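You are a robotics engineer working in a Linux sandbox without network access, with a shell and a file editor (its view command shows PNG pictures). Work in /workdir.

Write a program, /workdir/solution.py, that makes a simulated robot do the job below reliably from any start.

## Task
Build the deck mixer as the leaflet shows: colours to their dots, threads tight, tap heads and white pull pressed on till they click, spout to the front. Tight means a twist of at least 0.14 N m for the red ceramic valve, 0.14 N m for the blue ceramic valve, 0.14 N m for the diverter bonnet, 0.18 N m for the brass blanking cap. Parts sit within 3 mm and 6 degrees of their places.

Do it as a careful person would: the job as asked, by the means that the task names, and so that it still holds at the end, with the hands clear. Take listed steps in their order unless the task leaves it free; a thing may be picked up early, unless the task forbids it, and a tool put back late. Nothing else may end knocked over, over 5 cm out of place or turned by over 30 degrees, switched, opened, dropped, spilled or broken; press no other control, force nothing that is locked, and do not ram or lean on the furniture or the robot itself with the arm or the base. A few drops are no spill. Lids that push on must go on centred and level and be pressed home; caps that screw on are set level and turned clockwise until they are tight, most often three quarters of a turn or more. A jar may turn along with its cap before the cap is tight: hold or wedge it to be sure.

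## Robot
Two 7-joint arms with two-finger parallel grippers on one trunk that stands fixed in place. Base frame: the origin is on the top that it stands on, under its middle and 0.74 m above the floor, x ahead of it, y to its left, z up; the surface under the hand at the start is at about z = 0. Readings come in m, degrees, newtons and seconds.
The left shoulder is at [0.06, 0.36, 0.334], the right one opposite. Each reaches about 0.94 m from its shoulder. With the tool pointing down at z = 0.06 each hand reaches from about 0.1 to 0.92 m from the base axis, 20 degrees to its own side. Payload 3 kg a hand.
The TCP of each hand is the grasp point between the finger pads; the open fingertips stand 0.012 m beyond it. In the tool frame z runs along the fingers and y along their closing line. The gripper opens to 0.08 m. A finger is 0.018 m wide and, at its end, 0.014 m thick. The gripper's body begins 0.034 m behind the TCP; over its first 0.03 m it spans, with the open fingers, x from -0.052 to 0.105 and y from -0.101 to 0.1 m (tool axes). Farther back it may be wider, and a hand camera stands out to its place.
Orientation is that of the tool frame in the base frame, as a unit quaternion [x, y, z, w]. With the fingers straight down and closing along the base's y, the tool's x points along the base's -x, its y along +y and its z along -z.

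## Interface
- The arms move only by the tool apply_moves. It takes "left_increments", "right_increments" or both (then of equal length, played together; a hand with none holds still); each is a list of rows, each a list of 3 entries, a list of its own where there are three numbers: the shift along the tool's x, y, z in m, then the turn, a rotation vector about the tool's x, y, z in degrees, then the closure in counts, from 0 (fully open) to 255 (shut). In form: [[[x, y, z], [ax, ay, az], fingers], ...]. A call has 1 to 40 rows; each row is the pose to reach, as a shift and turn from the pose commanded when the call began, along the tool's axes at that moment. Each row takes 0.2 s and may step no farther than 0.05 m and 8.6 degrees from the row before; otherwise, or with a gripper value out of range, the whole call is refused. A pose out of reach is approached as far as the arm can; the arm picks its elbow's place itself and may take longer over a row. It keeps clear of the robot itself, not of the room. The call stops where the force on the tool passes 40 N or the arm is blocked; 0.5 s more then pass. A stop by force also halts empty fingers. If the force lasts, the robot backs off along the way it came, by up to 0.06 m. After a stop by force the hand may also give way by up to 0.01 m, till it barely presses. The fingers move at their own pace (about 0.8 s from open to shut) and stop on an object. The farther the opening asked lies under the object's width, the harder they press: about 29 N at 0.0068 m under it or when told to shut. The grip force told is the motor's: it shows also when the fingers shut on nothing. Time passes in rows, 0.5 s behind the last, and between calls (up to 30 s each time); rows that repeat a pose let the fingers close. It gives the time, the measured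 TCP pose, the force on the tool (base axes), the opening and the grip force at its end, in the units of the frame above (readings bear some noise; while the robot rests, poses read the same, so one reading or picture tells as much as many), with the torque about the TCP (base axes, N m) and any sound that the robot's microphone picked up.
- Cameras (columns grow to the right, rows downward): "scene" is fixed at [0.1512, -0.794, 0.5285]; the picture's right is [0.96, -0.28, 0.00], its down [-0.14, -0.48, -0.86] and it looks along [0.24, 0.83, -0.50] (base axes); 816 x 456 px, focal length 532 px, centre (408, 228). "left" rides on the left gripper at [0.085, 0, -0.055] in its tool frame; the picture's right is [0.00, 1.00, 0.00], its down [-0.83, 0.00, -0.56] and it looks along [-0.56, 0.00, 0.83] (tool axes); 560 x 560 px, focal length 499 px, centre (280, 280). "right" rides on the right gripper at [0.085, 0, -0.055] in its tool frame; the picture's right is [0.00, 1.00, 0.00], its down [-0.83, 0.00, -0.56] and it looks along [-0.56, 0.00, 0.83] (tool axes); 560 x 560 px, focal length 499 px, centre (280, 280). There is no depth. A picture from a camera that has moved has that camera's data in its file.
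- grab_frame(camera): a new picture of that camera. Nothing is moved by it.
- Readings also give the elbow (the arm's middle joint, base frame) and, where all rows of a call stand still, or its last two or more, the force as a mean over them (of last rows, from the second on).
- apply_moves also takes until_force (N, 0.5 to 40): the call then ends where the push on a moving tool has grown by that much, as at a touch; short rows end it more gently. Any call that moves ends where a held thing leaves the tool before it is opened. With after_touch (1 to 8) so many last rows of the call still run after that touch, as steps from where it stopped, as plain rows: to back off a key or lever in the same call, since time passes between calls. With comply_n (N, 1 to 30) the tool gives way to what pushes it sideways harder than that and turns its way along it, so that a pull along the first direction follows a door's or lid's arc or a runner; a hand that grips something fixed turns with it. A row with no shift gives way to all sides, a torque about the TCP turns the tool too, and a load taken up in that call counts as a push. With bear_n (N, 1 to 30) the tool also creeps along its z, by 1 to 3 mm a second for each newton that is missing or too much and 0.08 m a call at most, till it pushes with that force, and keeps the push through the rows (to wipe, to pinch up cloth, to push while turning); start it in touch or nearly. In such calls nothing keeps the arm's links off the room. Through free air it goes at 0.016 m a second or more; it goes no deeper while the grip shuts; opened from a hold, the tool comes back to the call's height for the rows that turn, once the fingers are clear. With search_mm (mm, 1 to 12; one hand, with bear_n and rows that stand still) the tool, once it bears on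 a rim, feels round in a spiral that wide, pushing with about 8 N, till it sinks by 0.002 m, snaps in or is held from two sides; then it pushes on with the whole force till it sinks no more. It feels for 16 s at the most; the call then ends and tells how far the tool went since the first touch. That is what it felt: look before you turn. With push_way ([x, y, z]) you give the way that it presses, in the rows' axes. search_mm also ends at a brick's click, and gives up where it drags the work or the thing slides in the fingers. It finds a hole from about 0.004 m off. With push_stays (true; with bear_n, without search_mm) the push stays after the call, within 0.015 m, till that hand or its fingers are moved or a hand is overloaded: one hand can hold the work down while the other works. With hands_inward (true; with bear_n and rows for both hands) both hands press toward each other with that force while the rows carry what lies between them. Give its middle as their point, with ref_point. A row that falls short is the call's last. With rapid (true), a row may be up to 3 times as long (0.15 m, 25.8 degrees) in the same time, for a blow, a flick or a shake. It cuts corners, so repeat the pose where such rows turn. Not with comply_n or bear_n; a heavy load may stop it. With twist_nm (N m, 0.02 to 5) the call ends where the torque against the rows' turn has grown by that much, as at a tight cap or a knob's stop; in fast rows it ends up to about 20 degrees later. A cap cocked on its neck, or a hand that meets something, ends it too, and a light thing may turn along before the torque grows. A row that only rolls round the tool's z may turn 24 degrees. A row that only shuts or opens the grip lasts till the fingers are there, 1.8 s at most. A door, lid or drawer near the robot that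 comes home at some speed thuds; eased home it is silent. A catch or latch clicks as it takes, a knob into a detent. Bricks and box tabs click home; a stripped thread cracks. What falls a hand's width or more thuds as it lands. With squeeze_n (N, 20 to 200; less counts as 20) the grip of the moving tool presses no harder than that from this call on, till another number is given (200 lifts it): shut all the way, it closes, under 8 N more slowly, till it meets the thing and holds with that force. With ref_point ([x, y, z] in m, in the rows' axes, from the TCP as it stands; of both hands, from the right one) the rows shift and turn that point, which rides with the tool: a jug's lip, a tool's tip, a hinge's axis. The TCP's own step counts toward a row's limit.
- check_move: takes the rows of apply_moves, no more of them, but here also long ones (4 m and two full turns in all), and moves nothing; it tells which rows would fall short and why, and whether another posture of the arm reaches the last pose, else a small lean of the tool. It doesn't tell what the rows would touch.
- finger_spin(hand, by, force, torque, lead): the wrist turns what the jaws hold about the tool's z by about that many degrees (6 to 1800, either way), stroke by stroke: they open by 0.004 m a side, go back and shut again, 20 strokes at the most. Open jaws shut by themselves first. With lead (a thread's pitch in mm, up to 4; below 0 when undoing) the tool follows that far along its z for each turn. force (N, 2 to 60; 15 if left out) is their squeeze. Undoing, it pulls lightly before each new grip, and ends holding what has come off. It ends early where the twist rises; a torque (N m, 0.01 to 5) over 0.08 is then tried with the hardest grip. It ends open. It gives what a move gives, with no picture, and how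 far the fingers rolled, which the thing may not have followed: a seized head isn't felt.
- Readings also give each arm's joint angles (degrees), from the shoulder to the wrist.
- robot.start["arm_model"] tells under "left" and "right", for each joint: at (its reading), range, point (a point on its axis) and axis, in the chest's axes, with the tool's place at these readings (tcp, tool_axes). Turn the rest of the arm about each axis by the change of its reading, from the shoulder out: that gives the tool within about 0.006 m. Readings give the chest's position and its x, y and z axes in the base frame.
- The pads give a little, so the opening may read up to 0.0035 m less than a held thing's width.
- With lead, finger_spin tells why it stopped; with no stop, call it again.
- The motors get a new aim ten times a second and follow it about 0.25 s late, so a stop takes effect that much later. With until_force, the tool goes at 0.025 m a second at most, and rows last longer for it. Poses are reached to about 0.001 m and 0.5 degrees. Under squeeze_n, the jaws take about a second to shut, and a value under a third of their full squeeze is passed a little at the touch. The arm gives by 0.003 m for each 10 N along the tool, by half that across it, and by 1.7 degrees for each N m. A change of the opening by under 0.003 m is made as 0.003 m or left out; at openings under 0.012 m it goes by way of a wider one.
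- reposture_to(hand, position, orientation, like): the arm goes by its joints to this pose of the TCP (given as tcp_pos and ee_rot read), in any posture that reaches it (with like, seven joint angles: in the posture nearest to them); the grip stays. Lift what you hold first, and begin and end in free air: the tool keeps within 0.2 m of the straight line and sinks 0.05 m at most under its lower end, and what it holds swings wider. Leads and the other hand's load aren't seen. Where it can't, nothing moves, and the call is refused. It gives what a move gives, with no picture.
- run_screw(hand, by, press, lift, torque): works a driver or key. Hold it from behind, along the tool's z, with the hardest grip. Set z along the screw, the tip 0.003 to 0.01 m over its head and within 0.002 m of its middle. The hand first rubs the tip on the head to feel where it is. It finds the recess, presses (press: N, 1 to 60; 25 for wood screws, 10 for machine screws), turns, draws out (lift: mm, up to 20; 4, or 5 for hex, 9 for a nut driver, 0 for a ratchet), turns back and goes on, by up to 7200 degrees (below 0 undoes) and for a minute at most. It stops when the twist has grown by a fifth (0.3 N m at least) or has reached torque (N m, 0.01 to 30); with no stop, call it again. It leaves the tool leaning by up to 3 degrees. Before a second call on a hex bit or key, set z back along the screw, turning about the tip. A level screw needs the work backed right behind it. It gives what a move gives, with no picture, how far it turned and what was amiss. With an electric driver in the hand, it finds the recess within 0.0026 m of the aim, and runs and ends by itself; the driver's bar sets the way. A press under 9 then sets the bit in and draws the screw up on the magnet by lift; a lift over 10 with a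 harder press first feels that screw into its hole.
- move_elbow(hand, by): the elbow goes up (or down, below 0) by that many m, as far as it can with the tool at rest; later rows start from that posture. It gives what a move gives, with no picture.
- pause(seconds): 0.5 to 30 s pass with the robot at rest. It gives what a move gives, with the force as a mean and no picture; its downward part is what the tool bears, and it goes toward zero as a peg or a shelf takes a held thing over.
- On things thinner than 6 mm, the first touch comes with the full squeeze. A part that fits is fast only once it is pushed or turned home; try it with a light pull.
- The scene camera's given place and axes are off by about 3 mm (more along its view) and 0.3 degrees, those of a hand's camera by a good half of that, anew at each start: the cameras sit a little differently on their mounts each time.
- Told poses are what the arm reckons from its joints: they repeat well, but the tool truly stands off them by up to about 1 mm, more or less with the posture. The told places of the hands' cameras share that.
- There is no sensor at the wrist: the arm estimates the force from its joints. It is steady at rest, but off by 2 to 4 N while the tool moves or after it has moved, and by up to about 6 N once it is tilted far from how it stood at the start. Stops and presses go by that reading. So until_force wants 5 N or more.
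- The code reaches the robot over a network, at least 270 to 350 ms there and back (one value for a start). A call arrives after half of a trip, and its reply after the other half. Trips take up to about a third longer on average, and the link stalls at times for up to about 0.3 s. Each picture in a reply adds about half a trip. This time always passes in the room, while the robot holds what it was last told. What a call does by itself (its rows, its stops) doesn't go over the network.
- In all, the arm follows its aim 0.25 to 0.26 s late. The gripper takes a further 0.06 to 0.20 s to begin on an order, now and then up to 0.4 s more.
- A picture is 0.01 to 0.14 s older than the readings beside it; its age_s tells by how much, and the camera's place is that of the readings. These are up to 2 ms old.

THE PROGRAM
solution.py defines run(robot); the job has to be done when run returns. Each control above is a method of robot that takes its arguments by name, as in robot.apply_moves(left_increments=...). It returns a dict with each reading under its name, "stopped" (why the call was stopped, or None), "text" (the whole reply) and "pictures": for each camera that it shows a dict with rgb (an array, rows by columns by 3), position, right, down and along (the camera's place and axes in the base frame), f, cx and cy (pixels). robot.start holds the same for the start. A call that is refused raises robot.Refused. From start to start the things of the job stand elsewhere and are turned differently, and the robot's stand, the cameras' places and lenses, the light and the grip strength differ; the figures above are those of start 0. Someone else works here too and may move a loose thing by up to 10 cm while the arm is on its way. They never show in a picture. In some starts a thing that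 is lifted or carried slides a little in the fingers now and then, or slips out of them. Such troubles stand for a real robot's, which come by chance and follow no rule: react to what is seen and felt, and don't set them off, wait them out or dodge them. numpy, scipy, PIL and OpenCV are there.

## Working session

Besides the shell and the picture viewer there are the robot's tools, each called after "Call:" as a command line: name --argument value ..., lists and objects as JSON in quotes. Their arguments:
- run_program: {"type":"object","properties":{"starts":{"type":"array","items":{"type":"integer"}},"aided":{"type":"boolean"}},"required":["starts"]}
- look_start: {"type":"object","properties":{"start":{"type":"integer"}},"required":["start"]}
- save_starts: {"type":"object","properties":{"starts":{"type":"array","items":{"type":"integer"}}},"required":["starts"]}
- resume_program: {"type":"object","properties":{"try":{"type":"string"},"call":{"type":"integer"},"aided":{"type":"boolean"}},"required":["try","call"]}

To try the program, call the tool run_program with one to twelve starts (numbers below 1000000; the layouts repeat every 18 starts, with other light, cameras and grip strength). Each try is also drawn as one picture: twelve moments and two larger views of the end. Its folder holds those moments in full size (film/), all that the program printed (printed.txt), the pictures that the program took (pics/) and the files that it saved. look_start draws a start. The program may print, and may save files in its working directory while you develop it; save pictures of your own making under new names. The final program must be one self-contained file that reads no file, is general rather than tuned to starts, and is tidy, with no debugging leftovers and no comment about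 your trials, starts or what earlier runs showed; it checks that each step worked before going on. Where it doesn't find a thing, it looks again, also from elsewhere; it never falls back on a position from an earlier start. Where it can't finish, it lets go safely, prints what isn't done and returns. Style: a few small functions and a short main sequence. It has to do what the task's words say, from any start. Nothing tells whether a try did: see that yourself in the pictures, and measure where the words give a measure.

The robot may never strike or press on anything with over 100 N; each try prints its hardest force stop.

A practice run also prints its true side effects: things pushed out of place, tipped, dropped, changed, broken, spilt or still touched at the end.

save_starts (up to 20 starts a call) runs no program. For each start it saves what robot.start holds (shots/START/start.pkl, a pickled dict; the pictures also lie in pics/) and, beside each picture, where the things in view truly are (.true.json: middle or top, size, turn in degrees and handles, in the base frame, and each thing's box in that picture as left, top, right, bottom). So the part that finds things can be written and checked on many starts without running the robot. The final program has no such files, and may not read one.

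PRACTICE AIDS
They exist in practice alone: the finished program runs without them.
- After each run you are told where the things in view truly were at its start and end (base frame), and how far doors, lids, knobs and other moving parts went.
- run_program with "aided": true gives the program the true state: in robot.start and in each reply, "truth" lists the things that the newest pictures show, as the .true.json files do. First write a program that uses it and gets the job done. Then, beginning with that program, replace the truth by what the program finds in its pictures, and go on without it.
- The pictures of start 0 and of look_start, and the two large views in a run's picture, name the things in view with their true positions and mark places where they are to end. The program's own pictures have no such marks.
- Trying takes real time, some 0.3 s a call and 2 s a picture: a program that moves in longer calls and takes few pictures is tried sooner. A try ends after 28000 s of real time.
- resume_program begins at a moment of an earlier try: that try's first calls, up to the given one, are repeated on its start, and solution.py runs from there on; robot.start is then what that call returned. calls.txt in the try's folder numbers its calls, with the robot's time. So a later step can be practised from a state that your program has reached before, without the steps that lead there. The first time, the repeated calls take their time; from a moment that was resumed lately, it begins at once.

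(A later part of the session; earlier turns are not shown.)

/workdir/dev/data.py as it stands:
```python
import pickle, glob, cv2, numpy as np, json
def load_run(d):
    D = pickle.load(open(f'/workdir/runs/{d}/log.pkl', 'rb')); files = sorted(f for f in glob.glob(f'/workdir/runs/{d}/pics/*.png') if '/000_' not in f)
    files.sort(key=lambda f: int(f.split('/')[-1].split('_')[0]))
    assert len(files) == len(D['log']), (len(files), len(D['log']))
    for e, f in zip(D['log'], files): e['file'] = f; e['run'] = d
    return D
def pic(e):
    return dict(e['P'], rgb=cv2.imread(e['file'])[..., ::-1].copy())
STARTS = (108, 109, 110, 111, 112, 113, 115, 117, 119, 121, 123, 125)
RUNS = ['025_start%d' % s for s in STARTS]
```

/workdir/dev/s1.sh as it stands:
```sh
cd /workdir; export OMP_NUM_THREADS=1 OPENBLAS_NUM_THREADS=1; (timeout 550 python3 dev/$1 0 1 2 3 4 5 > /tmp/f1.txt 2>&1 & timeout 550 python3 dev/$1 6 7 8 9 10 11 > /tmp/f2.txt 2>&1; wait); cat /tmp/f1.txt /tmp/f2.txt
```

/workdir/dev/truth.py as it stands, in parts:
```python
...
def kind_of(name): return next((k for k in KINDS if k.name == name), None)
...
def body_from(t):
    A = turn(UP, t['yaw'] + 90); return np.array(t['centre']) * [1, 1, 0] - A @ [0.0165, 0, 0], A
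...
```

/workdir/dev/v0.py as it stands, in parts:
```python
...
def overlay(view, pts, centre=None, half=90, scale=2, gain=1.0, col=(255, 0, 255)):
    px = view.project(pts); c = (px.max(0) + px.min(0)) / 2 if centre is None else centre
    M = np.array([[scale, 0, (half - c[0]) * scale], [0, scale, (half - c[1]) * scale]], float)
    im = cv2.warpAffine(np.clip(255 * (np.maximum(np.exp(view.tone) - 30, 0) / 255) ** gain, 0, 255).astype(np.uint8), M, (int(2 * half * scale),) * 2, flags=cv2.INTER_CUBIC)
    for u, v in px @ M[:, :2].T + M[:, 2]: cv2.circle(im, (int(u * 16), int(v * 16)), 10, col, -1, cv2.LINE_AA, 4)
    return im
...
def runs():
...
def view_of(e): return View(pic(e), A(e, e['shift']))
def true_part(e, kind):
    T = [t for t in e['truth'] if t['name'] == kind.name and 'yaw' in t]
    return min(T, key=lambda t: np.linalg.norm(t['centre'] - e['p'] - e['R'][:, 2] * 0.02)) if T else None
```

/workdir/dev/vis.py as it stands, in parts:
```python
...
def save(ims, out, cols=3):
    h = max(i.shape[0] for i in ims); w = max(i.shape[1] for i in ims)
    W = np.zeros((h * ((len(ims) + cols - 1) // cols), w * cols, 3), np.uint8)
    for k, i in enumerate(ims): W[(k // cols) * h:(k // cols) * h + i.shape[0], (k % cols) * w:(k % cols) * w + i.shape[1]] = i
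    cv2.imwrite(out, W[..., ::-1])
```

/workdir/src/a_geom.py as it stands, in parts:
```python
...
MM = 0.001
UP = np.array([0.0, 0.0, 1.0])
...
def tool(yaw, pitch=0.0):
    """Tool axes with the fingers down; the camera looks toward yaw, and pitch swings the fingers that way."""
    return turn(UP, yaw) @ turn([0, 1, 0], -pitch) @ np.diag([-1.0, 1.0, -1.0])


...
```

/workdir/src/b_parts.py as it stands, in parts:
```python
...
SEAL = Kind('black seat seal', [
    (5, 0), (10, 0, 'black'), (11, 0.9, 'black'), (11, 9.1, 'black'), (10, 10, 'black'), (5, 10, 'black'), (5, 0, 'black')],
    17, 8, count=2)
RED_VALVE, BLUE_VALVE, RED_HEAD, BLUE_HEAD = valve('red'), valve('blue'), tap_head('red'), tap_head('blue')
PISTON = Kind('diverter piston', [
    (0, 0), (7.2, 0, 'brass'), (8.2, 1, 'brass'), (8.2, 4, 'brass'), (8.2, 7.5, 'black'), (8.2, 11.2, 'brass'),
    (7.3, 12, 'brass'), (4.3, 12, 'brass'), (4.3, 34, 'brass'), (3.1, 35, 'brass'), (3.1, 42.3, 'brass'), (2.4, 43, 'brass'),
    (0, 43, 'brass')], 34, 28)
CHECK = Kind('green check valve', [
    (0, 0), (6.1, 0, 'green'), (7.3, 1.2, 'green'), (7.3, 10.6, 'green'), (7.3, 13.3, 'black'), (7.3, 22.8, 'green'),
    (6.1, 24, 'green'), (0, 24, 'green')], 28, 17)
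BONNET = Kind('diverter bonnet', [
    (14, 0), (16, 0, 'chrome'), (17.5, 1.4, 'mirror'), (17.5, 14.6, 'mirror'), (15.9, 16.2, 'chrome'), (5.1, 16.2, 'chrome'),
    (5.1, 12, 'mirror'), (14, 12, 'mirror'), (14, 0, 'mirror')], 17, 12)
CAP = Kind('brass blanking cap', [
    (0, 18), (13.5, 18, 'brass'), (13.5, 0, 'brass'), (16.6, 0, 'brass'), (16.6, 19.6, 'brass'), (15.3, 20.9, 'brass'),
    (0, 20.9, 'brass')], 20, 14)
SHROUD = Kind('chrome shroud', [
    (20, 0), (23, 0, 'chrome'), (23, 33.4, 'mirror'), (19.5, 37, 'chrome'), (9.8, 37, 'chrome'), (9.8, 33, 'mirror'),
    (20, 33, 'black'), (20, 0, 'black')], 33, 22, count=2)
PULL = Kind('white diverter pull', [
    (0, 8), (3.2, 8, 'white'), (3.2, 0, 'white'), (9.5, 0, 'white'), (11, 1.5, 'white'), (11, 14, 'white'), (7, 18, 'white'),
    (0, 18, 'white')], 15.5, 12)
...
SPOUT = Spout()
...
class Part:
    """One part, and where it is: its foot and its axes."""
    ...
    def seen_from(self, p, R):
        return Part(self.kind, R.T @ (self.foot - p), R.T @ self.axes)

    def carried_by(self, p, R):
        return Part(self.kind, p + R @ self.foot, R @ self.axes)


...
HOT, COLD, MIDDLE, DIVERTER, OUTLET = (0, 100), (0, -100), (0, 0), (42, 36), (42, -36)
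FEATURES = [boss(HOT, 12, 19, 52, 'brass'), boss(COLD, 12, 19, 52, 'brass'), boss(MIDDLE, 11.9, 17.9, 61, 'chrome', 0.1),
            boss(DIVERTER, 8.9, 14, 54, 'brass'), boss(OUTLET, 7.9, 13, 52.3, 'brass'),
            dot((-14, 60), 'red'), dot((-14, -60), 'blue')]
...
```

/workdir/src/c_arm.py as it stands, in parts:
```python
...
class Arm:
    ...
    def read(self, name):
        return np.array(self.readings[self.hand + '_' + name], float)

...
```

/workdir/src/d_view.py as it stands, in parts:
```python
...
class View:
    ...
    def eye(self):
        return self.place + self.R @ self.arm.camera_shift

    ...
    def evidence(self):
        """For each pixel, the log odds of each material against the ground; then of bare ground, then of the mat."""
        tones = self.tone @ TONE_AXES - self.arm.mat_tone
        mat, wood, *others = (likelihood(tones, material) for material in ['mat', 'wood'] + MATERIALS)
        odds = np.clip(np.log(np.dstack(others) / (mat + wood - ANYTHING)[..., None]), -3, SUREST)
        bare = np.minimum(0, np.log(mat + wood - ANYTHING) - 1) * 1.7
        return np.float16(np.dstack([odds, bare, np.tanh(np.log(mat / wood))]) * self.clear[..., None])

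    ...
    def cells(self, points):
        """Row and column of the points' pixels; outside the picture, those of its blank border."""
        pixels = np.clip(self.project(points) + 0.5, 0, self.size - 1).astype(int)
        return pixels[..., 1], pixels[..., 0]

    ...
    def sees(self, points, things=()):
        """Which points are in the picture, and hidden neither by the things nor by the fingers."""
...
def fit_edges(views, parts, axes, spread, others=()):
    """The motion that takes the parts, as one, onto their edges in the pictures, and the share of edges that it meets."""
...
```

Call:
resume_program --try "025_start109" --call 116 --aided true

```text
start 109: the program ran to its end; ended at 375 s after 129 calls; force stops 0; side effects: none; picture: runs/026_start109/film.png
truly, at the start (base frame, m): chrome mixer body middle [0.323, -0.082, 0.034], turned -90.0 degrees; black seat seal middle [0.263, -0.267, 0.011], turned -90.0 degrees; chrome shroud middle [0.429, -0.483, 0.019], turned -18.0 degrees; diverter piston middle [0.454, 0.098, 0.028], turned 134.0 degrees; green check valve middle [0.472, -0.029, 0.018], turned 95.0 degrees; swivel spout middle [0.4, -0.386, 0.068], turned -90.0 degrees; red ceramic valve middle [0.264, -0.332, 0.029], turned -90.0 degrees; red tap head middle [0.335, 0.203, 0.019], turned -90.0 degrees; blue tap head middle [0.264, -0.402, 0.019], turned -90.0 degrees; diverter bonnet middle [0.467, 0.215, 0.014], turned -88.0 degrees; white diverter pull middle [0.417, 0.176, 0.015], turned 40.0 degrees; brass blanking cap middle [0.458, -0.122, 0.017], turned -154.0 degrees; mixer leaflet middle [0.61, -0.095, 0.133], turned -90.0 degrees; green parts board middle [0.352, -0.082, 0.015], turned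 -90.0 degrees; boot dryer key middle [0.636, 0.64, 0.19], slid to -0.0 (shut 0.0, open 0.004)
truly, at the end (base frame, m): chrome mixer body middle [0.323, -0.082, 0.034], turned -90.0 degrees; black seat seal middle [0.307, -0.182, 0.045], turned 32.0 degrees; chrome shroud middle [0.429, -0.483, 0.019], turned -18.0 degrees; diverter piston middle [0.454, 0.098, 0.028], turned 134.0 degrees; green check valve middle [0.472, -0.029, 0.018], turned 95.0 degrees; swivel spout middle [0.4, -0.387, 0.068], turned -90.0 degrees; red ceramic valve middle [0.306, 0.018, 0.069], turned 46.0 degrees; red tap head middle [0.334, 0.203, 0.019], turned -90.0 degrees; blue tap head middle [0.264, -0.402, 0.019], turned -90.0 degrees; diverter bonnet middle [0.467, 0.215, 0.014], turned -88.0 degrees; white diverter pull middle [0.417, 0.176, 0.015], turned 40.0 degrees; brass blanking cap middle [0.458, -0.122, 0.017], turned -154.0 degrees; green parts board middle [0.352, -0.082, 0.015], turned -90.0 degrees; mixer leaflet middle [0.61, -0.095, 0.133], turned -90.0 degrees
truly, parts that move: boot dryer key slides from 0 (shut) to 4 (open) mm: -0 at the start, -0 to -0 on the way, -0 at the end
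.6 F [-2.8 -0.5 -0.4] Tz 0.28 w 0.0266 g 24.0 stopped in row 3 (left hand): the torque grew by the amount asked; the commanded pose is n 
   STATE stroke 11 total 1080 [([0.046, 0.091], 46.0)] [([0.323, -0.082, 0.034], -89.0)]
      301 l apply {'twist_nm': 0.35} [0.3046 0.0173 0.0655] yaw 45.6 F [-1.2  0.1  0. ] Tz 0.22 w 0.0266 g 24.3 stopped in row 2 (left hand): the torque grew by the amount asked; the commanded pose is n 
   STATE slow -0.0 [([0.046, 0.091], 46.0)] [([0.323, -0.082, 0.034], -89.0)]
      303 l apply {'twist_nm': 0.35} [0.3046 0.0173 0.0655] yaw 45.6 F [-1.4  0.2 -0.3] Tz 0.22 w 0.0266 g 24.0 stopped in row 2 (left hand): the torque grew by the amount asked; the commanded pose is n 
   STATE slow -0.0 [([0.046, 0.091], 46.0)] [([0.323, -0.082, 0.034], -89.0)]
      305 l apply {'twist_nm': 0.35} [0.3046 0.0173 0.0655] yaw 45.6 F [-1.6 -0.2 -0.6] Tz 0.42 w 0.0266 g 24.0 stopped in row 2 (left hand): the torque grew by the amount asked; the commanded pose is n 
   STATE slow 0.0 [([0.046, 0.091], 46.0)] [([0.323, -0.082, 0.034], -89.0)]
T at rest 0.4266666666666667
   STATE push 2.9 torque 0.81 w 0.0272 [([0.046, 0.091], 46.0)] [([0.323, -0.082, 0.034], -89.0)]
   STATE push 4.0 torque 0.52 w 0.0282 [([0.046, 0.091], 46.0)] [([0.323, -0.082, 0.034], -89.0)]
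   STATE push 3.9 torque 0.79 w 0.0288 [([0.046, 0.091], 46.0)] [([0.323, -0.082, 0.034], -89.0)]
   STATE push 3.8 torque 0.72 w 0.0294 [([0.046, 0.091], 46.0)] [([0.323, -0.082, 0.034], -90.0)]
   STATE push 4.4 torque 0.70 w 0.0298 [([0.046, 0.091], 46.0)] [([0.323, -0.082, 0.034], -90.0)]
   STATE push 3.9 torque 0.55 w 0.0301 [([0.046, 0.091], 46.0)] [([0.323, -0.082, 0.034], -90.0)]
   STATE push 4.0 torque 0.67 w 0.0304 [([0.046, 0.091], 46.0)] [([0.323, -0.082, 0.034], -90.0)]
   STATE push 3.9 torque 0.49 w 0.0304 [([0.046, 0.091], 46.0)] [([0.323, -0.082, 0.034], -90.0)]
   STATE push 4.4 torque 0.33 w 0.0301 [([0.046, 0.091], 46.0)] [([0.323, -0.082, 0.034], -90.0)]
   STATE push 4.0 torque 0.29 w 0.0298 [([0.046, 0.091], 46.0)] [([0.323, -0.082, 0.034], -90.0)]
   STATE push 3.9 torque 0.29 w 0.0294 [([0.046, 0.091], 46.0)] [([0.323, -0.082, 0.034], -90.0)]
   STATE push 4.1 torque 0.34 w 0.0288 [([0.046, 0.091], 46.0)] [([0.323, -0.082, 0.034], -90.0)]
   STATE push 4.1 torque 0.20 w 0.0282 [([0.046, 0.091], 46.0)] [([0.323, -0.082, 0.034], -90.0)]
   STATE push 4.0 torque 0.18 w 0.0272 [([0.046, 0.091], 46.0)] [([0.323, -0.082, 0.034], -90.0)]
T free 0.22666666666666668
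```

```bash
cd /workdir; cut -c1-200 runs/026_start109/printed.txt | head -60
```

```text
      192 l apply {'until_force': 10} [0.306  0.0175 0.0666] yaw 44.1 F [-0.5  0.8  0.1] Tz 0.3 w 0.039 g 0.1  
      194 l apply {'squeeze_n': 60} [0.3059 0.0177 0.0666] yaw 44.1 F [-0.8  1.2 -0.5] Tz 0.29 w 0.0266 g 23.5  
      198 l apply {'twist_nm': 0.35} [0.306  0.0184 0.0662] yaw -76.6 F [2.  2.2 0.2] Tz 0.09 w 0.0266 g 23.5  
   STATE stroke 121 total 121 [([0.05, 0.095], -77.0)] [([0.323, -0.082, 0.034], -90.0)]
      206 l apply {'squeeze_n': 60} [0.3054 0.0176 0.0663] yaw 43.4 F [ 0.5 -1.1 -0.7] Tz 0.14 w 0.0266 g 23.7  
      212 l apply {'twist_nm': 0.35} [0.3058 0.0189 0.0658] yaw -76.5 F [0.3 3.2 1.2] Tz 0.12 w 0.0266 g 24.4  
   STATE stroke 120 total 241 [([0.05, 0.095], 163.0)] [([0.323, -0.082, 0.034], -89.0)]
      219 l apply {'squeeze_n': 60} [0.3058 0.0176 0.0659] yaw 43.9 F [ 2.2 -1.3  0.7] Tz 0.21 w 0.0266 g 24.0  
      223 l apply {'twist_nm': 0.35} [0.3059 0.0184 0.0654] yaw -76.5 F [ 2.7  1.6 -1.2] Tz 0.18 w 0.0266 g 24.3  
   STATE stroke 120 total 361 [([0.049, 0.094], 43.0)] [([0.323, -0.082, 0.034], -89.0)]
      230 l apply {'squeeze_n': 60} [0.3054 0.0176 0.0661] yaw 43.7 F [-0.7 -0.9 -0.2] Tz 0.24 w 0.0266 g 23.9  
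      233 l apply {'twist_nm': 0.35} [0.3058 0.0184 0.0657] yaw -76.5 F [1.3 1.6 0.1] Tz 0.25 w 0.0266 g 23.7  
   STATE stroke 120 total 481 [([0.049, 0.094], -77.0)] [([0.323, -0.082, 0.034], -89.0)]
      240 l apply {'squeeze_n': 60} [0.3051 0.0176 0.066 ] yaw 43.7 F [ 0.7 -1.9  1.2] Tz 0.39 w 0.0266 g 24.1  
      244 l apply {'twist_nm': 0.35} [0.3055 0.0187 0.0656] yaw -76.6 F [0.8 0.8 0.6] Tz 0.22 w 0.0266 g 24.1  
   STATE stroke 120 total 602 [([0.048, 0.093], 163.0)] [([0.323, -0.082, 0.034], -89.0)]
      251 l apply {'squeeze_n': 60} [0.3053 0.0177 0.0662] yaw 43.5 F [ 0.3 -2.6  0.3] Tz 0.08 w 0.0266 g 23.9  
      256 l apply {'twist_nm': 0.35} [0.3052 0.0182 0.0657] yaw -76.5 F [ 1.   1.2 -1.2] Tz 0.12 w 0.0266 g 23.7  
   STATE stroke 120 total 722 [([0.048, 0.093], 44.0)] [([0.323, -0.082, 0.034], -89.0)]
      264 l apply {'squeeze_n': 60} [0.3053 0.0178 0.0671] yaw 43.5 F [ 0.2 -0.8 -0.3] Tz 0.16 w 0.0266 g 23.3  
      268 l apply {'twist_nm': 0.35} [0.3052 0.0179 0.0666] yaw -76.5 F [-1.7  2.8  0.5] Tz 0.22 w 0.0266 g 24.0  
   STATE stroke 120 total 842 [([0.047, 0.092], -77.0)] [([0.323, -0.082, 0.034], -89.0)]
      275 l apply {'squeeze_n': 60} [0.3051 0.0176 0.0663] yaw 43.7 F [ 0.2 -0.9 -0.4] Tz 0.15 w 0.0266 g 24.0  
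      279 l apply {'twist_nm': 0.35} [0.305  0.0184 0.0657] yaw -76.8 F [ 0.   2.4 -1. ] Tz 0.23 w 0.0266 g 23.8  
   STATE stroke 120 total 962 [([0.047, 0.092], 163.0)] [([0.323, -0.082, 0.034], -89.0)]
      286 l apply {'squeeze_n': 60} [0.3054 0.0179 0.0659] yaw 43.4 F [-1.9 -1.2 -1.3] Tz 0.13 w 0.0266 g 24.2  
      291 l apply {'twist_nm': 0.35} [0.3053 0.0181 0.0655] yaw -63.6 F [-2.6 -1.3 -0.3] Tz 0.09 w 0.0266 g 24.0 stopped in row 14 (left hand): the torque grew by the amount asked; the commanded pose 
   STATE stroke 107 total 1069 [([0.046, 0.091], 56.0)] [([0.323, -0.082, 0.034], -89.0)]
      298 l apply {'squeeze_n': 60} [0.305  0.0174 0.0656] yaw 56.5 F [-0.4 -0.3 -0.2] Tz 0.07 w 0.0266 g 24.3  
      300 l apply {'twist_nm': 0.35} [0.3045 0.0172 0.0655] yaw 45.6 F [-2.8 -0.5 -0.4] Tz 0.28 w 0.0266 g 24.0 stopped in row 3 (left hand): the torque grew by the amount asked; the commanded pose is
   STATE stroke 11 total 1080 [([0.046, 0.091], 46.0)] [([0.323, -0.082, 0.034], -89.0)]
      301 l apply {'twist_nm': 0.35} [0.3046 0.0173 0.0655] yaw 45.6 F [-1.2  0.1  0. ] Tz 0.22 w 0.0266 g 24.3 stopped in row 2 (left hand): the torque grew by the amount asked; the commanded pose is
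   STATE slow -0.0 [([0.046, 0.091], 46.0)] [([0.323, -0.082, 0.034], -89.0)]
      303 l apply {'twist_nm': 0.35} [0.3046 0.0173 0.0655] yaw 45.6 F [-1.4  0.2 -0.3] Tz 0.22 w 0.0266 g 24.0 stopped in row 2 (left hand): the torque grew by the amount asked; the commanded pose is
   STATE slow -0.0 [([0.046, 0.091], 46.0)] [([0.323, -0.082, 0.034], -89.0)]
      305 l apply {'twist_nm': 0.35} [0.3046 0.0173 0.0655] yaw 45.6 F [-1.6 -0.2 -0.6] Tz 0.42 w 0.0266 g 24.0 stopped in row 2 (left hand): the torque grew by the amount asked; the commanded pose is
   STATE slow 0.0 [([0.046, 0.091], 46.0)] [([0.323, -0.082, 0.034], -89.0)]
T at rest 0.4266666666666667
   STATE push 2.9 torque 0.81 w 0.0272 [([0.046, 0.091], 46.0)] [([0.323, -0.082, 0.034], -89.0)]
   STATE push 4.0 torque 0.52 w 0.0282 [([0.046, 0.091], 46.0)] [([0.323, -0.082, 0.034], -89.0)]
   STATE push 3.9 torque 0.79 w 0.0288 [([0.046, 0.091], 46.0)] [([0.323, -0.082, 0.034], -89.0)]
   STATE push 3.8 torque 0.72 w 0.0294 [([0.046, 0.091], 46.0)] [([0.323, -0.082, 0.034], -90.0)]
   STATE push 4.4 torque 0.70 w 0.0298 [([0.046, 0.091], 46.0)] [([0.323, -0.082, 0.034], -90.0)]
   STATE push 3.9 torque 0.55 w 0.0301 [([0.046, 0.091], 46.0)] [([0.323, -0.082, 0.034], -90.0)]
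   STATE push 4.0 torque 0.67 w 0.0304 [([0.046, 0.091], 46.0)] [([0.323, -0.082, 0.034], -90.0)]
   STATE push 3.9 torque 0.49 w 0.0304 [([0.046, 0.091], 46.0)] [([0.323, -0.082, 0.034], -90.0)]
   STATE push 4.4 torque 0.33 w 0.0301 [([0.046, 0.091], 46.0)] [([0.323, -0.082, 0.034], -90.0)]
   STATE push 4.0 torque 0.29 w 0.0298 [([0.046, 0.091], 46.0)] [([0.323, -0.082, 0.034], -90.0)]
   STATE push 3.9 torque 0.29 w 0.0294 [([0.046, 0.091], 46.0)] [([0.323, -0.082, 0.034], -90.0)]
   STATE push 4.1 torque 0.34 w 0.0288 [([0.046, 0.091], 46.0)] [([0.323, -0.082, 0.034], -90.0)]
   STATE push 4.1 torque 0.20 w 0.0282 [([0.046, 0.091], 46.0)] [([0.323, -0.082, 0.034], -90.0)]
   STATE push 4.0 torque 0.18 w 0.0272 [([0.046, 0.091], 46.0)] [([0.323, -0.082, 0.034], -90.0)]
T free 0.22666666666666668
```

```bash
cd /workdir; cat > dev/s8.py <<'EOF'
exec(open('/workdir/dev/v0.py').read())
Ds = runs(); ims = []
for D in Ds[:4]:
    for i, e in enumerate(D['log']):
        if 'spout' in e['tag'] and e['tag'].split()[0] in ('hover', 'held', 'above', 'after'): ims.append(cv2.resize(pic(e)['rgb'], None, fx=0.8, fy=0.8))
vis.save(ims[:16], '/tmp/a.png', 4)
EOF
timeout 200 python3 dev/s8.py
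```

```text
(no output)
```

View /tmp/a.png

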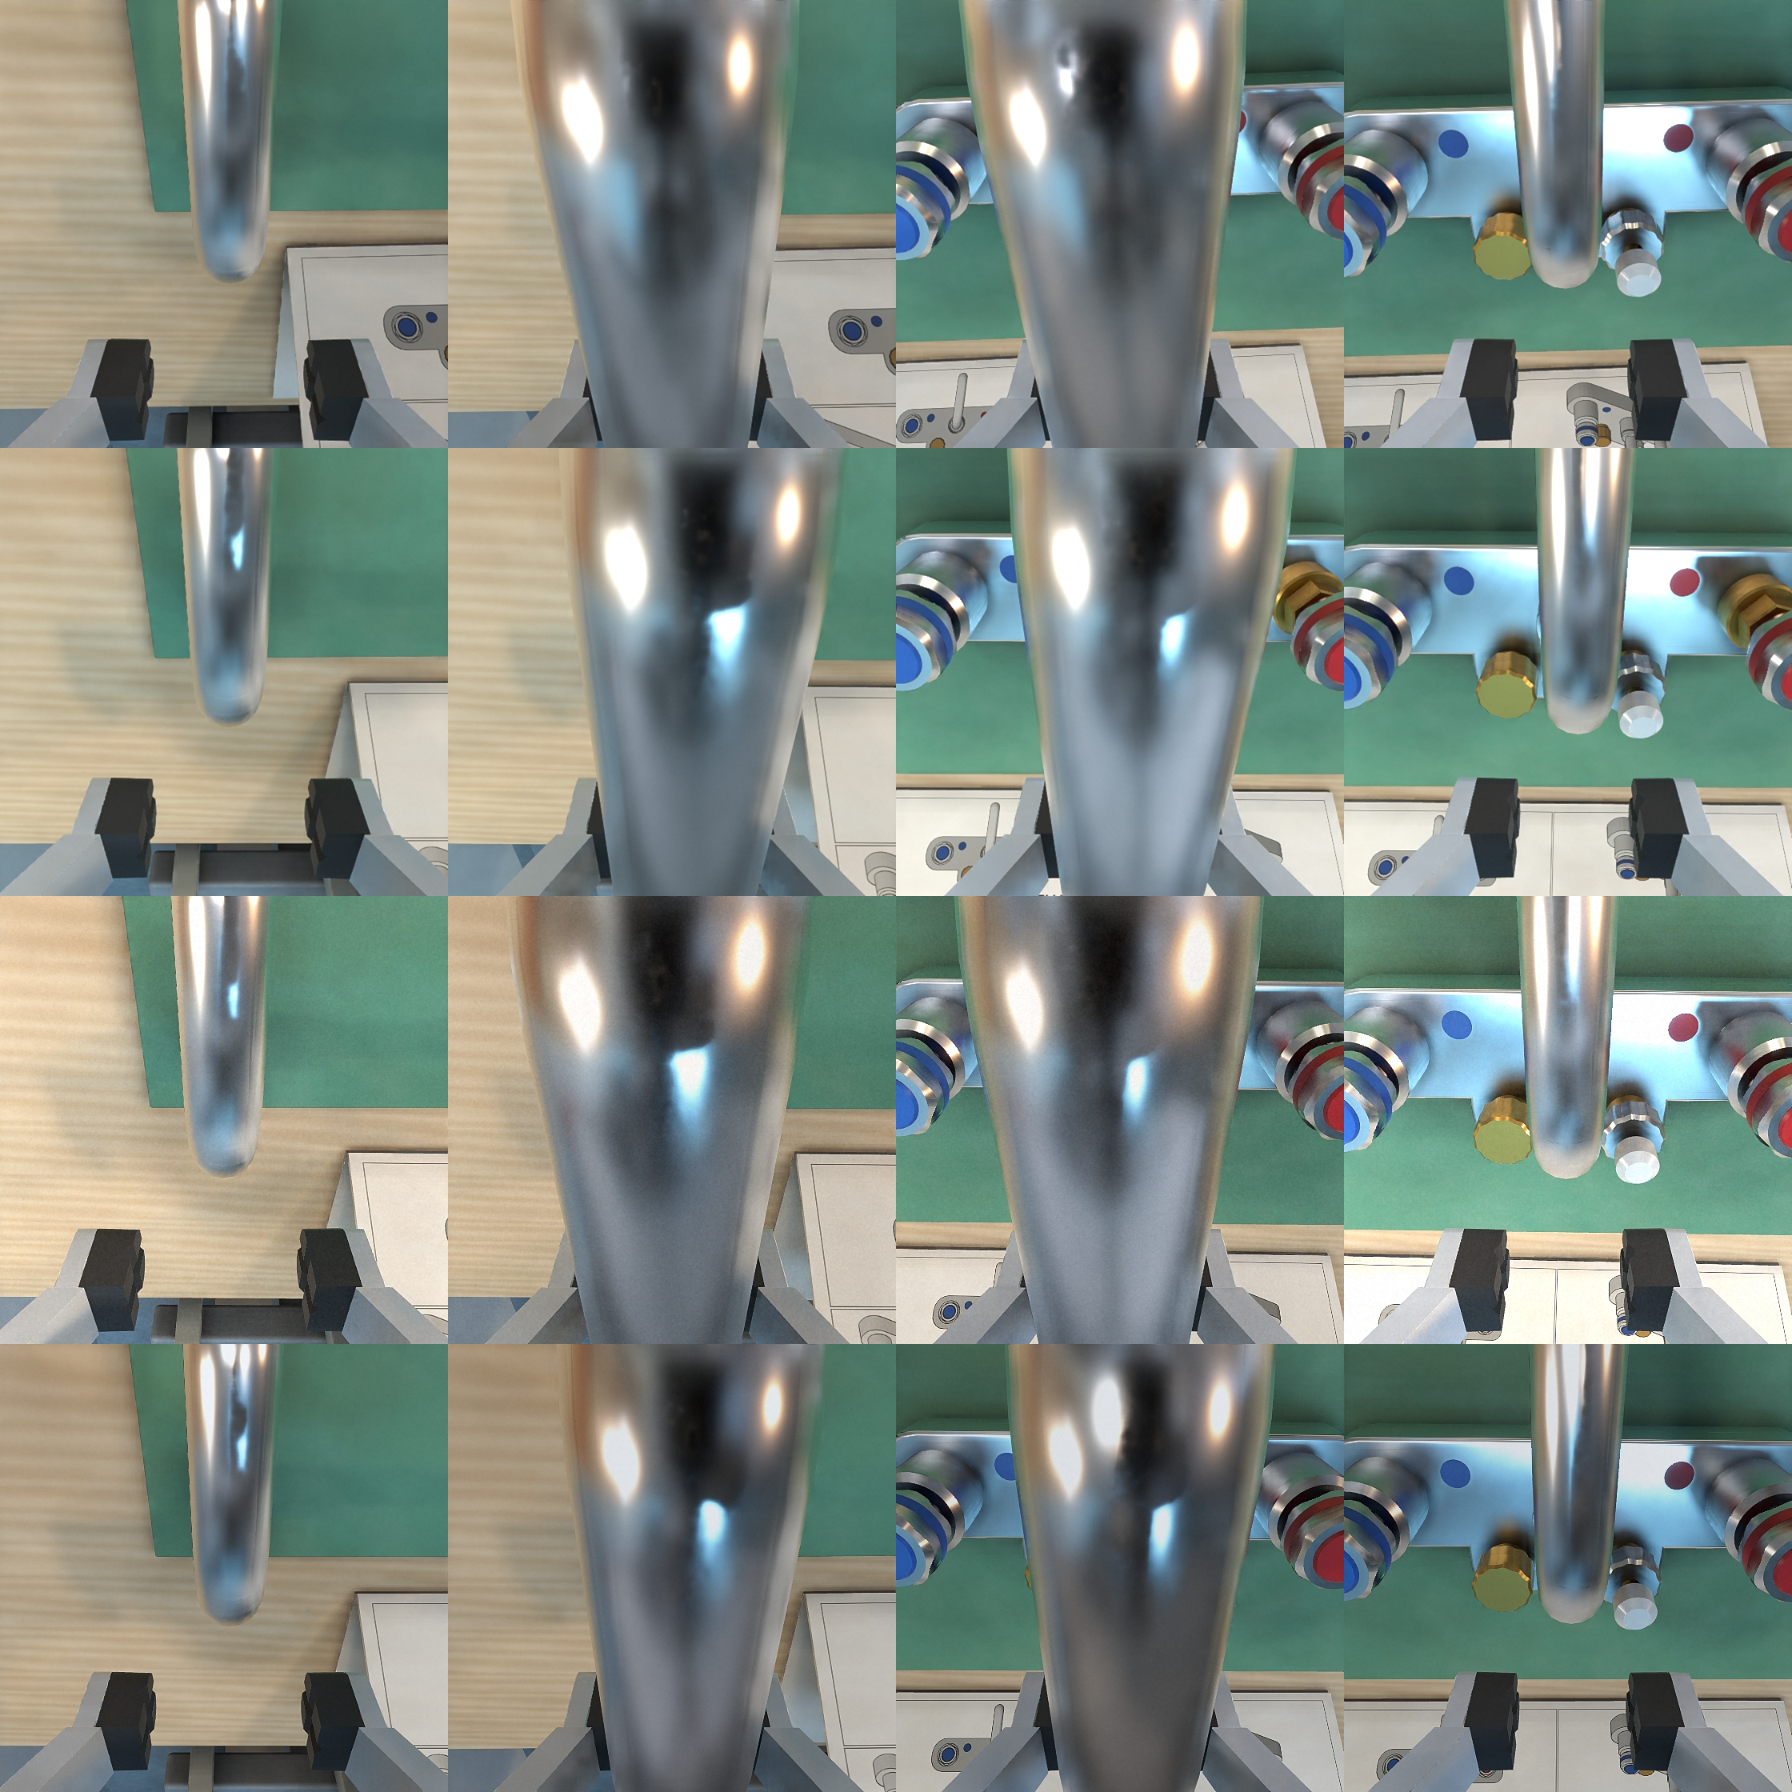

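```bash
cd /workdir; cat > dev/s9.py <<'EOF'
exec(open('/workdir/dev/v0.py').read())
Ds = runs(); np.set_printoptions(precision=1); E = {}
SITES = dict(HOT=HOT, COLD=COLD, MIDDLE=MIDDLE, DIVERTER=DIVERTER, OUTLET=OUTLET)
REST = {SEAL: 36, RED_VALVE: 51, BLUE_VALVE: 51, PISTON: 36, CHECK: 36, BONNET: 48, CAP: 47.5, SHROUD: 36, RED_HEAD: 83, BLUE_HEAD: 83, PULL: 72}
def on_site(views, p, R, fixed, kind, site, others=()):
    fits = []
    for dz in (0, -4, 5, 10, 16):
        part = Part(kind, np.r_[site, REST[kind] + dz] * MM, np.eye(3)).carried_by(p, R)
        *m, met = fit_edges(views, [part], np.eye(3), (0.6, 0.6, 2, 1.5, 1.5, 0), fixed + list(others)); fits.append((met - 0.003 * abs(dz), part.carried_by(*m).seen_from(p, R)))
    return max(fits, key=lambda f: f[0])
for D in [Ds[int(k)] for k in sys.argv[1:]]:
    known = {}
    for i, e in enumerate(D['log']):
        b = [t for t in e['truth'] if 'body' in t['name']]
        if b: p0, R0 = body_from(b[0])
        w = e['tag'].split()[0]; kind = kind_of(e['tag'][len(w) + 1:])
        if w not in ('above', 'after', 'set') or kind in (None, SPOUT): continue
        v = view_of(e); site = min(SITES, key=lambda n: np.linalg.norm((p0 + R0 @ np.r_[SITES[n], 0] * MM - v.p)[:2]))
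        held = [Part(kind, UP * kind.grip, tool(0)).carried_by(v.p, v.R)] if w == 'above' else []
        guess = [Part(kind, np.r_[SITES[site], REST[kind]] * MM, np.eye(3)).carried_by(p0, R0)] if not held else []
        fixed = FEATURES + list(known.values())
        sh, sp, bm = fit_edges([v], [f.carried_by(p0, R0) for f in fixed], np.eye(3), (2, 2, 0.7, 0, 0, 0.5), held + guess); p, R = sh + sp @ p0, sp @ R0
        met, part = on_site([v], p, R, [f.carried_by(p, R) for f in fixed], kind, SITES[site], held)
        t = true_part(e, kind); z = t['foot_top_z'][0] if t else np.nan
        if w == 'after' and t and np.linalg.norm(((t['centre'] - p) @ R / MM)[:2] - SITES[site]) < 3: known[kind, site] = Part(kind, np.r_[np.array(SITES[site]) * MM, z], np.eye(3))
        E.setdefault((kind.name, w), []).append((met, (part.foot[2] - z) / MM if w != 'above' else part.foot[2] / MM, np.linalg.norm(part.foot[:2] / MM - SITES[site]), part.tilt, bm))
for k, x in E.items(): x = np.array(x); print('%-36s' % str(k), 'met', (x[:, 0] * 100).astype(int), 'dz', x[:, 1], 'xy %.1f tilt %.1f body %.2f' % (x[:, 2].max(), x[:, 3].max(), x[:, 4].min()))
EOF
sh dev/s1.sh s9.py
```

```text
('black seat seal', 'above')         met [42 49 41 43 45 43 47 40 41 43 51 46] dz [50.1 32.  43.6 28.8 49.8 52.9 49.7 51.6 28.8 31.  28.2 31.2] xy 7.4 tilt 3.2 body 0.77
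('black seat seal', 'after')         met [68 74 72 56 70 74 67 70 66 70 72 76] dz [-1.4  0.3 -0.7  9.7 -0.9 -0.3 -0.7 -0.8  0.4 -0.4 -0.2 -0.5] xy 0.7 tilt 4.9 body 0.76
('red ceramic valve', 'above')       met [24 22 22 22 21] dz [36.3 42.2 37.7 37.1 36.1] xy 1.0 tilt 1.1 body 0.74
('red ceramic valve', 'set')         met [80 80 79 77 67] dz [-0.7 -0.7 -0.7 -1.6 -1.4] xy 0.4 tilt 0.7 body 0.76
('red ceramic valve', 'after')       met [80 80 83 76 69] dz [-0.8 -0.3 -0.6 -1.5 -1.1] xy 0.8 tilt 0.6 body 0.72
('blue ceramic valve', 'above')      met [22 27 23 24 21] dz [42.7 39.1 37.4 40.9 39.2] xy 3.1 tilt 4.3 body 0.73
('blue ceramic valve', 'set')        met [76 80 80 77 77] dz [-0.3  1.6 -0.4 -0.2 -0. ] xy 0.7 tilt 6.8 body 0.76
('blue ceramic valve', 'after')      met [77 77 78 77 76] dz [-0.3  0.1 -0.4  0.   0.8] xy 0.6 tilt 0.7 body 0.74
('diverter piston', 'above')         met [28 39 31 34 34 34] dz [26.4 26.  25.3 24.6 26.1 26.1] xy 1.4 tilt 4.0 body 0.73
('diverter piston', 'after')         met [68 71 67 67 66 63] dz [-0.9 -0.2 -0.6  0.1 -0.4 -0.8] xy 0.8 tilt 0.5 body 0.74
('green check valve', 'above')       met [51 63 50 59 57 45] dz [37.8 38.1 33.7 36.  37.9 36.5] xy 5.9 tilt 4.7 body 0.69
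('green check valve', 'after')       met [69 75 69 68 69 70] dz [ 1.2  0.2  0.2  0.2 -0.   0.3] xy 0.8 tilt 1.9 body 0.70
('diverter bonnet', 'above')         met [35 41 39 25 35 35] dz [36.7 34.6 30.7 43.3 38.  34.5] xy 3.9 tilt 1.2 body 0.68
('diverter bonnet', 'set')           met [54 56 56 56 59 55] dz [-0.7 -0.4 -0.3 -0.4 -0.5 -0.5] xy 0.6 tilt 1.0 body 0.64
('diverter bonnet', 'after')         met [52 58 59 56 57 54] dz [-0.5 -0.5 -0.1  0.2 -0.3 -0.6] xy 0.7 tilt 1.4 body 0.64
('brass blanking cap', 'above')      met [19 21 18 23 17 18] dz [55.6 46.3 44.1 48.  55.2 43.3] xy 3.5 tilt 10.7 body 0.65
('brass blanking cap', 'set')        met [62 66 58 61 61 60] dz [0.5 0.  0.7 0.6 0.7 0.8] xy 0.3 tilt 0.5 body 0.64
('brass blanking cap', 'after')      met [67 63 64 62 63 64] dz [-0.4 -0.4  0.5  0.6 -0.3 -0.3] xy 0.4 tilt 0.7 body 0.63
('chrome shroud', 'above')           met [28 26 26 25 29 26 25 24 25 30 30] dz [35.5 39.  36.6 35.4 39.5 42.  36.9 38.  37.8 38.  35.4] xy 5.9 tilt 13.3 body 0.62
('chrome shroud', 'after')           met [79 81 78 83 82 82 80 77 77 81 78] dz [ 0.1  0.3  0.4  0.1 -0.7 -0.4 -0.3  0.   0.  -0.2  0.9] xy 1.1 tilt 0.4 body 0.63
('red tap head', 'above')            met [10 14 17 12 10 19] dz [84.8 82.9 90.9 82.7 79.  68.4] xy 1.5 tilt 3.5 body 0.64
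('red tap head', 'after')            met [69 70 74 72 71 68] dz [ 0.6  0.3  1.2 -0.1 -0.8  0.5] xy 1.2 tilt 0.9 body 0.64
('blue tap head', 'above')           met [11 13 10 11 11 18] dz [83.  82.7 82.7 87.8 85.6 68.3] xy 0.4 tilt 0.9 body 0.64
('blue tap head', 'after')           met [69 71 72 71 72 70] dz [ 1.4  0.8 -1.1  1.  -0.8  0.7] xy 1.4 tilt 2.6 body 0.65
('white diverter pull', 'above')     met [10 12 19 13 11 12] dz [72.3 74.8 58.1 68.8 72.6 66.6] xy 1.7 tilt 3.4 body 0.57
('white diverter pull', 'after')     met [78 75 78 76 76 72] dz [ 0.1 -0.4 -0.4 -0.3 -0.8  0.5] xy 0.8 tilt 0.5 body 0.56
('black seat seal', 'above')         met [53 46 51 44 40 37 44 41 46 43 45 38] dz [28.2 50.3 52.8 50.8 47.7 44.1 50.2 50.  49.7 29.3 28.6 43.8] xy 7.3 tilt 6.0 body 0.76
('black seat seal', 'after')         met [72 75 68 69 63 64 69 71 69 76 48 62] dz [-0.7 -0.8 -0.3  0.4  0.2 -0.5 -0.5 -0.  -0.2 -1.5 10.6  0.1] xy 0.7 tilt 1.2 body 0.75
('red ceramic valve', 'above')       met [27 22 29 24 23 21] dz [37.6 38.4 27.3 39.2 37.7 40.9] xy 2.3 tilt 2.3 body 0.70
('red ceramic valve', 'set')         met [76 80 74 79 79 75] dz [-0.5 -0.6 -0.8 -0.8 -0.4 -1.5] xy 0.7 tilt 0.9 body 0.74
('red ceramic valve', 'after')       met [77 78 74 79 78] dz [-0.5 -1.5 -1.  -1.1 -2.1] xy 0.7 tilt 0.9 body 0.71
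('blue ceramic valve', 'above')      met [23 26 26 23] dz [38.2 35.4 36.1 40.8] xy 0.9 tilt 1.2 body 0.72
('blue ceramic valve', 'set')        met [75 76 75 76] dz [-0.2 -0.3 -0.2  0.4] xy 0.7 tilt 1.0 body 0.75
('blue ceramic valve', 'after')      met [76 78 74 76] dz [-0.1  0.1  0.2  0.5] xy 0.4 tilt 0.5 body 0.74
('diverter piston', 'above')         met [30 27 32 31 34] dz [37.6 26.2 21.8 26.6 26.7] xy 3.5 tilt 2.4 body 0.69
('diverter piston', 'after')         met [65 71 63 65 67] dz [ 0.1 -0.4 -0.4 -0.4 -0.2] xy 1.0 tilt 0.7 body 0.69
('green check valve', 'above')       met [47 51 46 55 55 56] dz [32.3 30.3 31.5 37.9 35.4 37. ] xy 5.6 tilt 8.4 body 0.68
('green check valve', 'after')       met [68 70 65 70 65 62] dz [0.4 0.9 1.5 0.1 0.1 1.7] xy 0.8 tilt 2.1 body 0.67
('diverter bonnet', 'above')         met [35 36 25 39 27 33] dz [35.8 34.1 46.8 37.2 41.6 36.2] xy 3.9 tilt 1.2 body 0.64
('diverter bonnet', 'set')           met [58 62 57 58 58 60] dz [-0.7 -0.7 -0.6 -0.5 -0.5 -0.8] xy 0.4 tilt 1.1 body 0.60
('diverter bonnet', 'after')         met [57 62 52 57 55 61] dz [-0.5 -0.5 -0.2 -0.2 -0.2 -0.4] xy 0.4 tilt 1.5 body 0.60
('brass blanking cap', 'above')      met [26 19 16 18 21 18] dz [44.4 45.3 43.5 50.  57.8 43. ] xy 5.1 tilt 18.2 body 0.64
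('brass blanking cap', 'set')        met [63 65 61 62 60 61] dz [0.2 0.4 0.3 0.3 0.4 0.7] xy 0.4 tilt 0.7 body 0.62
('brass blanking cap', 'after')      met [64 65 62 61 64 64] dz [-1.  -0.3  0.2  0.4 -0.2 -0.4] xy 0.5 tilt 0.8 body 0.62
('chrome shroud', 'above')           met [33 27 33 31 23 22 32 26 24 31 28 24] dz [38.1 37.  36.4 35.8 37.3 34.8 37.9 37.1 40.9 36.9 32.1 37.2] xy 5.7 tilt 13.7 body 0.58
('chrome shroud', 'after')           met [83 79 82 81 77 70 81 79 81 74 70 15] dz [ 0.1  0.4  0.1  0.3  0.3 -0.2 -0.3 -0.2  0.4 -0.5  0.5 -6. ] xy 1.1 tilt 0.8 body 0.55
('red tap head', 'above')            met [21 11  9 13 14 16] dz [69.  85.  86.  83.8 90.7 70.2] xy 0.6 tilt 0.8 body 0.56
('red tap head', 'after')            met [71 72 68 71 72 69] dz [-0.   1.1 -1.3 -0.4  0.4  0.6] xy 1.7 tilt 1.6 body 0.56
('blue tap head', 'above')           met [12 10 10 11 12] dz [84.3 87.6 78.8 83.2 83.4] xy 0.2 tilt 0.6 body 0.61
('blue tap head', 'after')           met [71 71 68 71 70] dz [-0.7  1.  -0.7  0.3  1. ] xy 1.8 tilt 1.5 body 0.65
('white diverter pull', 'above')     met [13 13 11 11 14 19] dz [72.8 68.5 66.9 74.9 67.9 57.9] xy 2.5 tilt 5.6 body 0.53
('white diverter pull', 'after')     met [74 74 75 75 70 71] dz [ 0.2  0.   0.1  0.4 -0.6  0.6] xy 0.9 tilt 1.0 body 0.51
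```

```bash
cd /workdir; python3 - <<'EOF'
s = open('dev/s9.py').read()
s = s.replace("def on_site(", """def colour_share(views, part, things):
    skin, hits = part.skin[::5], []
    for view in views:
        seen = skin[view.sees(skin[:, :3], things + [part])]
        hits += list(view.evidence[(*view.cells(seen[:, :3]), seen[:, 3].astype(int))] > 0.5)
    return np.sum(hits) / max(len(hits), 20)
def on_site(""")
s = s.replace("fits.append((met - 0.003 * abs(dz), part.carried_by(*m).seen_from(p, R)))", "part = part.carried_by(*m); c = colour_share(views, part, fixed + list(others)); fits.append((met + 0.5 * c - 0.005 * abs(dz), part.seen_from(p, R), met, c))")
s = s.replace("met, part = on_site(", "_, part, met, c = on_site(").replace("part.tilt, bm))", "part.tilt, bm, c))")
s = s.replace("'dz', x[:, 1], 'xy %.1f tilt %.1f body %.2f' % (x[:, 2].max(), x[:, 3].max(), x[:, 4].min()))", "'col', (x[:, 5] * 100).astype(int), 'dz', '%.1f..%.1f' % (x[:, 1].min(), x[:, 1].max()))")
open('dev/s9.py', 'w').write(s)
EOF
sh dev/s1.sh s9.py
```

```text
('black seat seal', 'above')         met [39 50 41 44 48 40 50 36 42 45 51 48] col [44 52 34 40 27 31 31 37 37 40 53 52] dz 28.2..49.8
('black seat seal', 'after')         met [68 74 72 59 70 74 67 71 66 70 72 76] col [100  89  78  74  90  88  75  78  99  99  97  94] dz -1.4..9.7
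('red ceramic valve', 'above')       met [25 23 24 23 23] col [41 34 41 38 38] dz 36.1..42.2
('red ceramic valve', 'set')         met [80 80 79 78 69] col [70 73 78 73 77] dz -1.6..-0.7
('red ceramic valve', 'after')       met [80 80 83 76 69] col [75 79 84 83 76] dz -1.5..-0.6
('blue ceramic valve', 'above')      met [22 29 24 25 22] col [41 39 41 42 46] dz 37.4..42.7
('blue ceramic valve', 'set')        met [76 80 80 77 77] col [76 82 75 73 79] dz -0.4..1.6
('blue ceramic valve', 'after')      met [77 77 78 77 76] col [74 87 83 75 77] dz -0.4..0.8
('diverter piston', 'above')         met [29 41 32 35 35 34] col [77 75 77 53 77 64] dz 24.6..26.4
('diverter piston', 'after')         met [68 71 67 67 66 65] col [83 80 78 73 81 83] dz -0.9..0.1
('green check valve', 'above')       met [51 63 51 60 57 45] col [0 0 0 0 0 1] dz 33.7..38.1
('green check valve', 'after')       met [69 75 69 68 68 70] col [73 86 80 69 83 79] dz -0.8..1.2
('diverter bonnet', 'above')         met [36 42 40 27 36 36] col [34 32 54 15 25 29] dz 30.7..43.3
('diverter bonnet', 'set')           met [54 56 56 56 59 55] col [97 91 86 98 87 93] dz -0.7..-0.3
('diverter bonnet', 'after')         met [52 58 59 56 57 54] col [89 90 89 94 88 91] dz -0.6..0.2
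('brass blanking cap', 'above')      met [21 21 19 23 18 19] col [25 32 28 34 27 27] dz 43.3..55.6
('brass blanking cap', 'set')        met [62 66 58 61 61 60] col [80 82 79 78 81 79] dz 0.0..0.8
('brass blanking cap', 'after')      met [67 63 64 62 63 64] col [85 78 77 77 82 79] dz -0.4..0.6
('chrome shroud', 'above')           met [29 26 24 27 29 26 25 24 25 29 30] col [29 22 54 23 14 16 15 23 21 32 25] dz 24.4..43.3
('chrome shroud', 'after')           met [79 81 78 84 81 82 80 77 77 81 78] col [72 72 77 75 68 74 78 72 72 75 73] dz -0.6..0.9
('red tap head', 'above')            met [10 14 16 12 11 20] col [12 14 15 11 19 33] dz 68.4..84.8
('red tap head', 'after')            met [69 70 73 72 71 68] col [84 78 76 79 77 79] dz -0.8..1.2
('blue tap head', 'above')           met [11 13 10 11 11 19] col [37 41 19 32 14 35] dz 68.3..87.8
('blue tap head', 'after')           met [69 71 72 71 72 70] col [85 83 82 81 83 84] dz -1.1..1.4
('white diverter pull', 'above')     met [10 12 20 13 11 14] col [3 1 1 3 2 3] dz 58.1..74.8
('white diverter pull', 'after')     met [78 75 78 76 76 72] col [97 95 94 96 93 92] dz -0.8..0.5
('black seat seal', 'above')         met [53 44 51 47 43 37 47 44 47 43 45 38] col [43 45 30 35 32 31 29 32 49 78 46 37] dz 28.2..52.8
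('black seat seal', 'after')         met [72 75 68 69 63 65 69 71 69 76 48 62] col [ 89  94 100  99  97  98  82  88  99  90  83  91] dz -1.5..10.6
('red ceramic valve', 'above')       met [28 23 30 25 24 22] col [41 40  9 42 43 37] dz 27.3..40.9
('red ceramic valve', 'set')         met [76 80 74 79 79 75] col [77 72 68 80 80 77] dz -1.5..-0.4
('red ceramic valve', 'after')       met [77 78 74 81 78] col [77 76 77 69 85] dz -2.1..-0.5
('blue ceramic valve', 'above')      met [25 27 26 23] col [41 40 39 41] dz 35.4..40.8
('blue ceramic valve', 'set')        met [75 76 75 76] col [82 83 81 79] dz -0.3..0.4
('blue ceramic valve', 'after')      met [76 78 74 76] col [87 87 86 77] dz -0.7..0.5
('diverter piston', 'above')         met [30 29 33 32 35] col [73 72 79 76 79] dz 21.8..37.6
('diverter piston', 'after')         met [65 71 63 65 67] col [76 93 88 76 88] dz -0.4..0.1
('green check valve', 'above')       met [48 53 47 55 55 56] col [0 0 0 0 0 0] dz 30.3..37.9
('green check valve', 'after')       met [68 70 65 70 65 61] col [77 83 70 70 83 86] dz -0.7..1.5
('diverter bonnet', 'above')         met [36 37 25 40 28 34] col [33 37 20 30 20 34] dz 34.1..46.8
('diverter bonnet', 'set')           met [58 62 57 58 58 60] col [94 97 91 96 90 93] dz -0.8..-0.5
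('diverter bonnet', 'after')         met [57 62 52 57 55 61] col [90 95 94 94 91 92] dz -0.6..-0.2
('brass blanking cap', 'above')      met [26 20 17 18 22 19] col [26 32 29 30 28 28] dz 43.0..50.0
('brass blanking cap', 'set')        met [63 65 61 63 60 61] col [79 80 80 85 78 81] dz -0.1..0.7
('brass blanking cap', 'after')      met [64 65 62 61 64 64] col [81 78 79 80 83 79] dz -1.0..0.4
('chrome shroud', 'above')           met [33 27 34 32 23 23 32 24 24 31 30 24] col [26 26 25 24 33 21 24 46 17 32 43 24] dz 25.5..40.9
('chrome shroud', 'after')           met [83 81 82 81 77 70 81 79 81 74 70 15] col [75 78 74 79 72 72 82 79 75 71 76 29] dz -6.0..0.5
('red tap head', 'above')            met [22 11  9 13 16 17] col [31 16 12 18 15 27] dz 69.0..90.7
('red tap head', 'after')            met [71 72 68 71 72 69] col [80 80 81 81 75 77] dz -1.3..1.1
('blue tap head', 'above')           met [12 10 10 11 12] col [25 36 10 27 14] dz 78.8..87.6
('blue tap head', 'after')           met [71 71 68 71 70] col [80 82 84 79 76] dz -0.7..1.0
('white diverter pull', 'above')     met [13 14 12 11 15 20] col [2 1 4 7 7 0] dz 57.9..72.8
('white diverter pull', 'after')     met [74 74 75 75 70 71] col [94 94 94 95 93 97] dz -0.6..0.5
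```

```bash
cd /workdir; cat > dev/s8.py <<'EOF'
exec(open('/workdir/dev/v0.py').read())
Ds = runs(); ims = []
for D in Ds:
    for i, e in enumerate(D['log']):
        if e['tag'] == 'after black seat seal':
            t = true_part(e, SEAL); v = view_of(e); print(e['run'], t['centre'], t['foot_top_z'], t['tilt'])
            ims.append(overlay(v, np.array([t['centre']]), half=75, scale=2, gain=0.6))
vis.save(ims, '/tmp/a.png', 6)
EOF
timeout 200 python3 dev/s8.py
```

```text
025_start108 [0.297, 0.063, 0.041] [0.036, 0.046] 0
025_start108 [0.296, -0.136, 0.041] [0.036, 0.046] 0
025_start109 [0.306, 0.018, 0.041] [0.036, 0.046] 0
025_start109 [0.307, -0.182, 0.045] [0.034, 0.056] 26
025_start110 [0.296, 0.007, 0.041] [0.036, 0.046] 0
025_start110 [0.299, -0.193, 0.041] [0.036, 0.046] 0
025_start111 [0.3, -0.095, 0.041] [0.036, 0.046] 0
025_start111 [0.3, -0.295, 0.041] [0.036, 0.046] 0
025_start112 [0.251, 0.055, 0.041] [0.036, 0.046] 0
025_start112 [0.25, -0.145, 0.041] [0.036, 0.046] 0
025_start113 [0.3, 0.105, 0.041] [0.036, 0.046] 0
025_start113 [0.299, -0.095, 0.041] [0.036, 0.046] 0
025_start115 [0.299, 0.054, 0.041] [0.036, 0.046] 0
025_start115 [0.299, -0.145, 0.041] [0.036, 0.046] 0
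025_start117 [0.3, -0.094, 0.041] [0.036, 0.046] 0
025_start117 [0.301, -0.295, 0.041] [0.036, 0.046] 0
025_start119 [0.301, -0.045, 0.041] [0.036, 0.046] 0
025_start119 [0.3, -0.245, 0.041] [0.036, 0.046] 0
025_start121 [0.3, -0.095, 0.041] [0.036, 0.046] 0
025_start121 [0.3, -0.296, 0.041] [0.036, 0.046] 0
025_start123 [0.287, -0.003, 0.041] [0.036, 0.046] 0
025_start123 [0.287, -0.203, 0.041] [0.036, 0.046] 0
025_start125 [0.289, -0.007, 0.046] [0.032, 0.061] 90
025_start125 [0.293, -0.206, 0.041] [0.036, 0.046] 0
```

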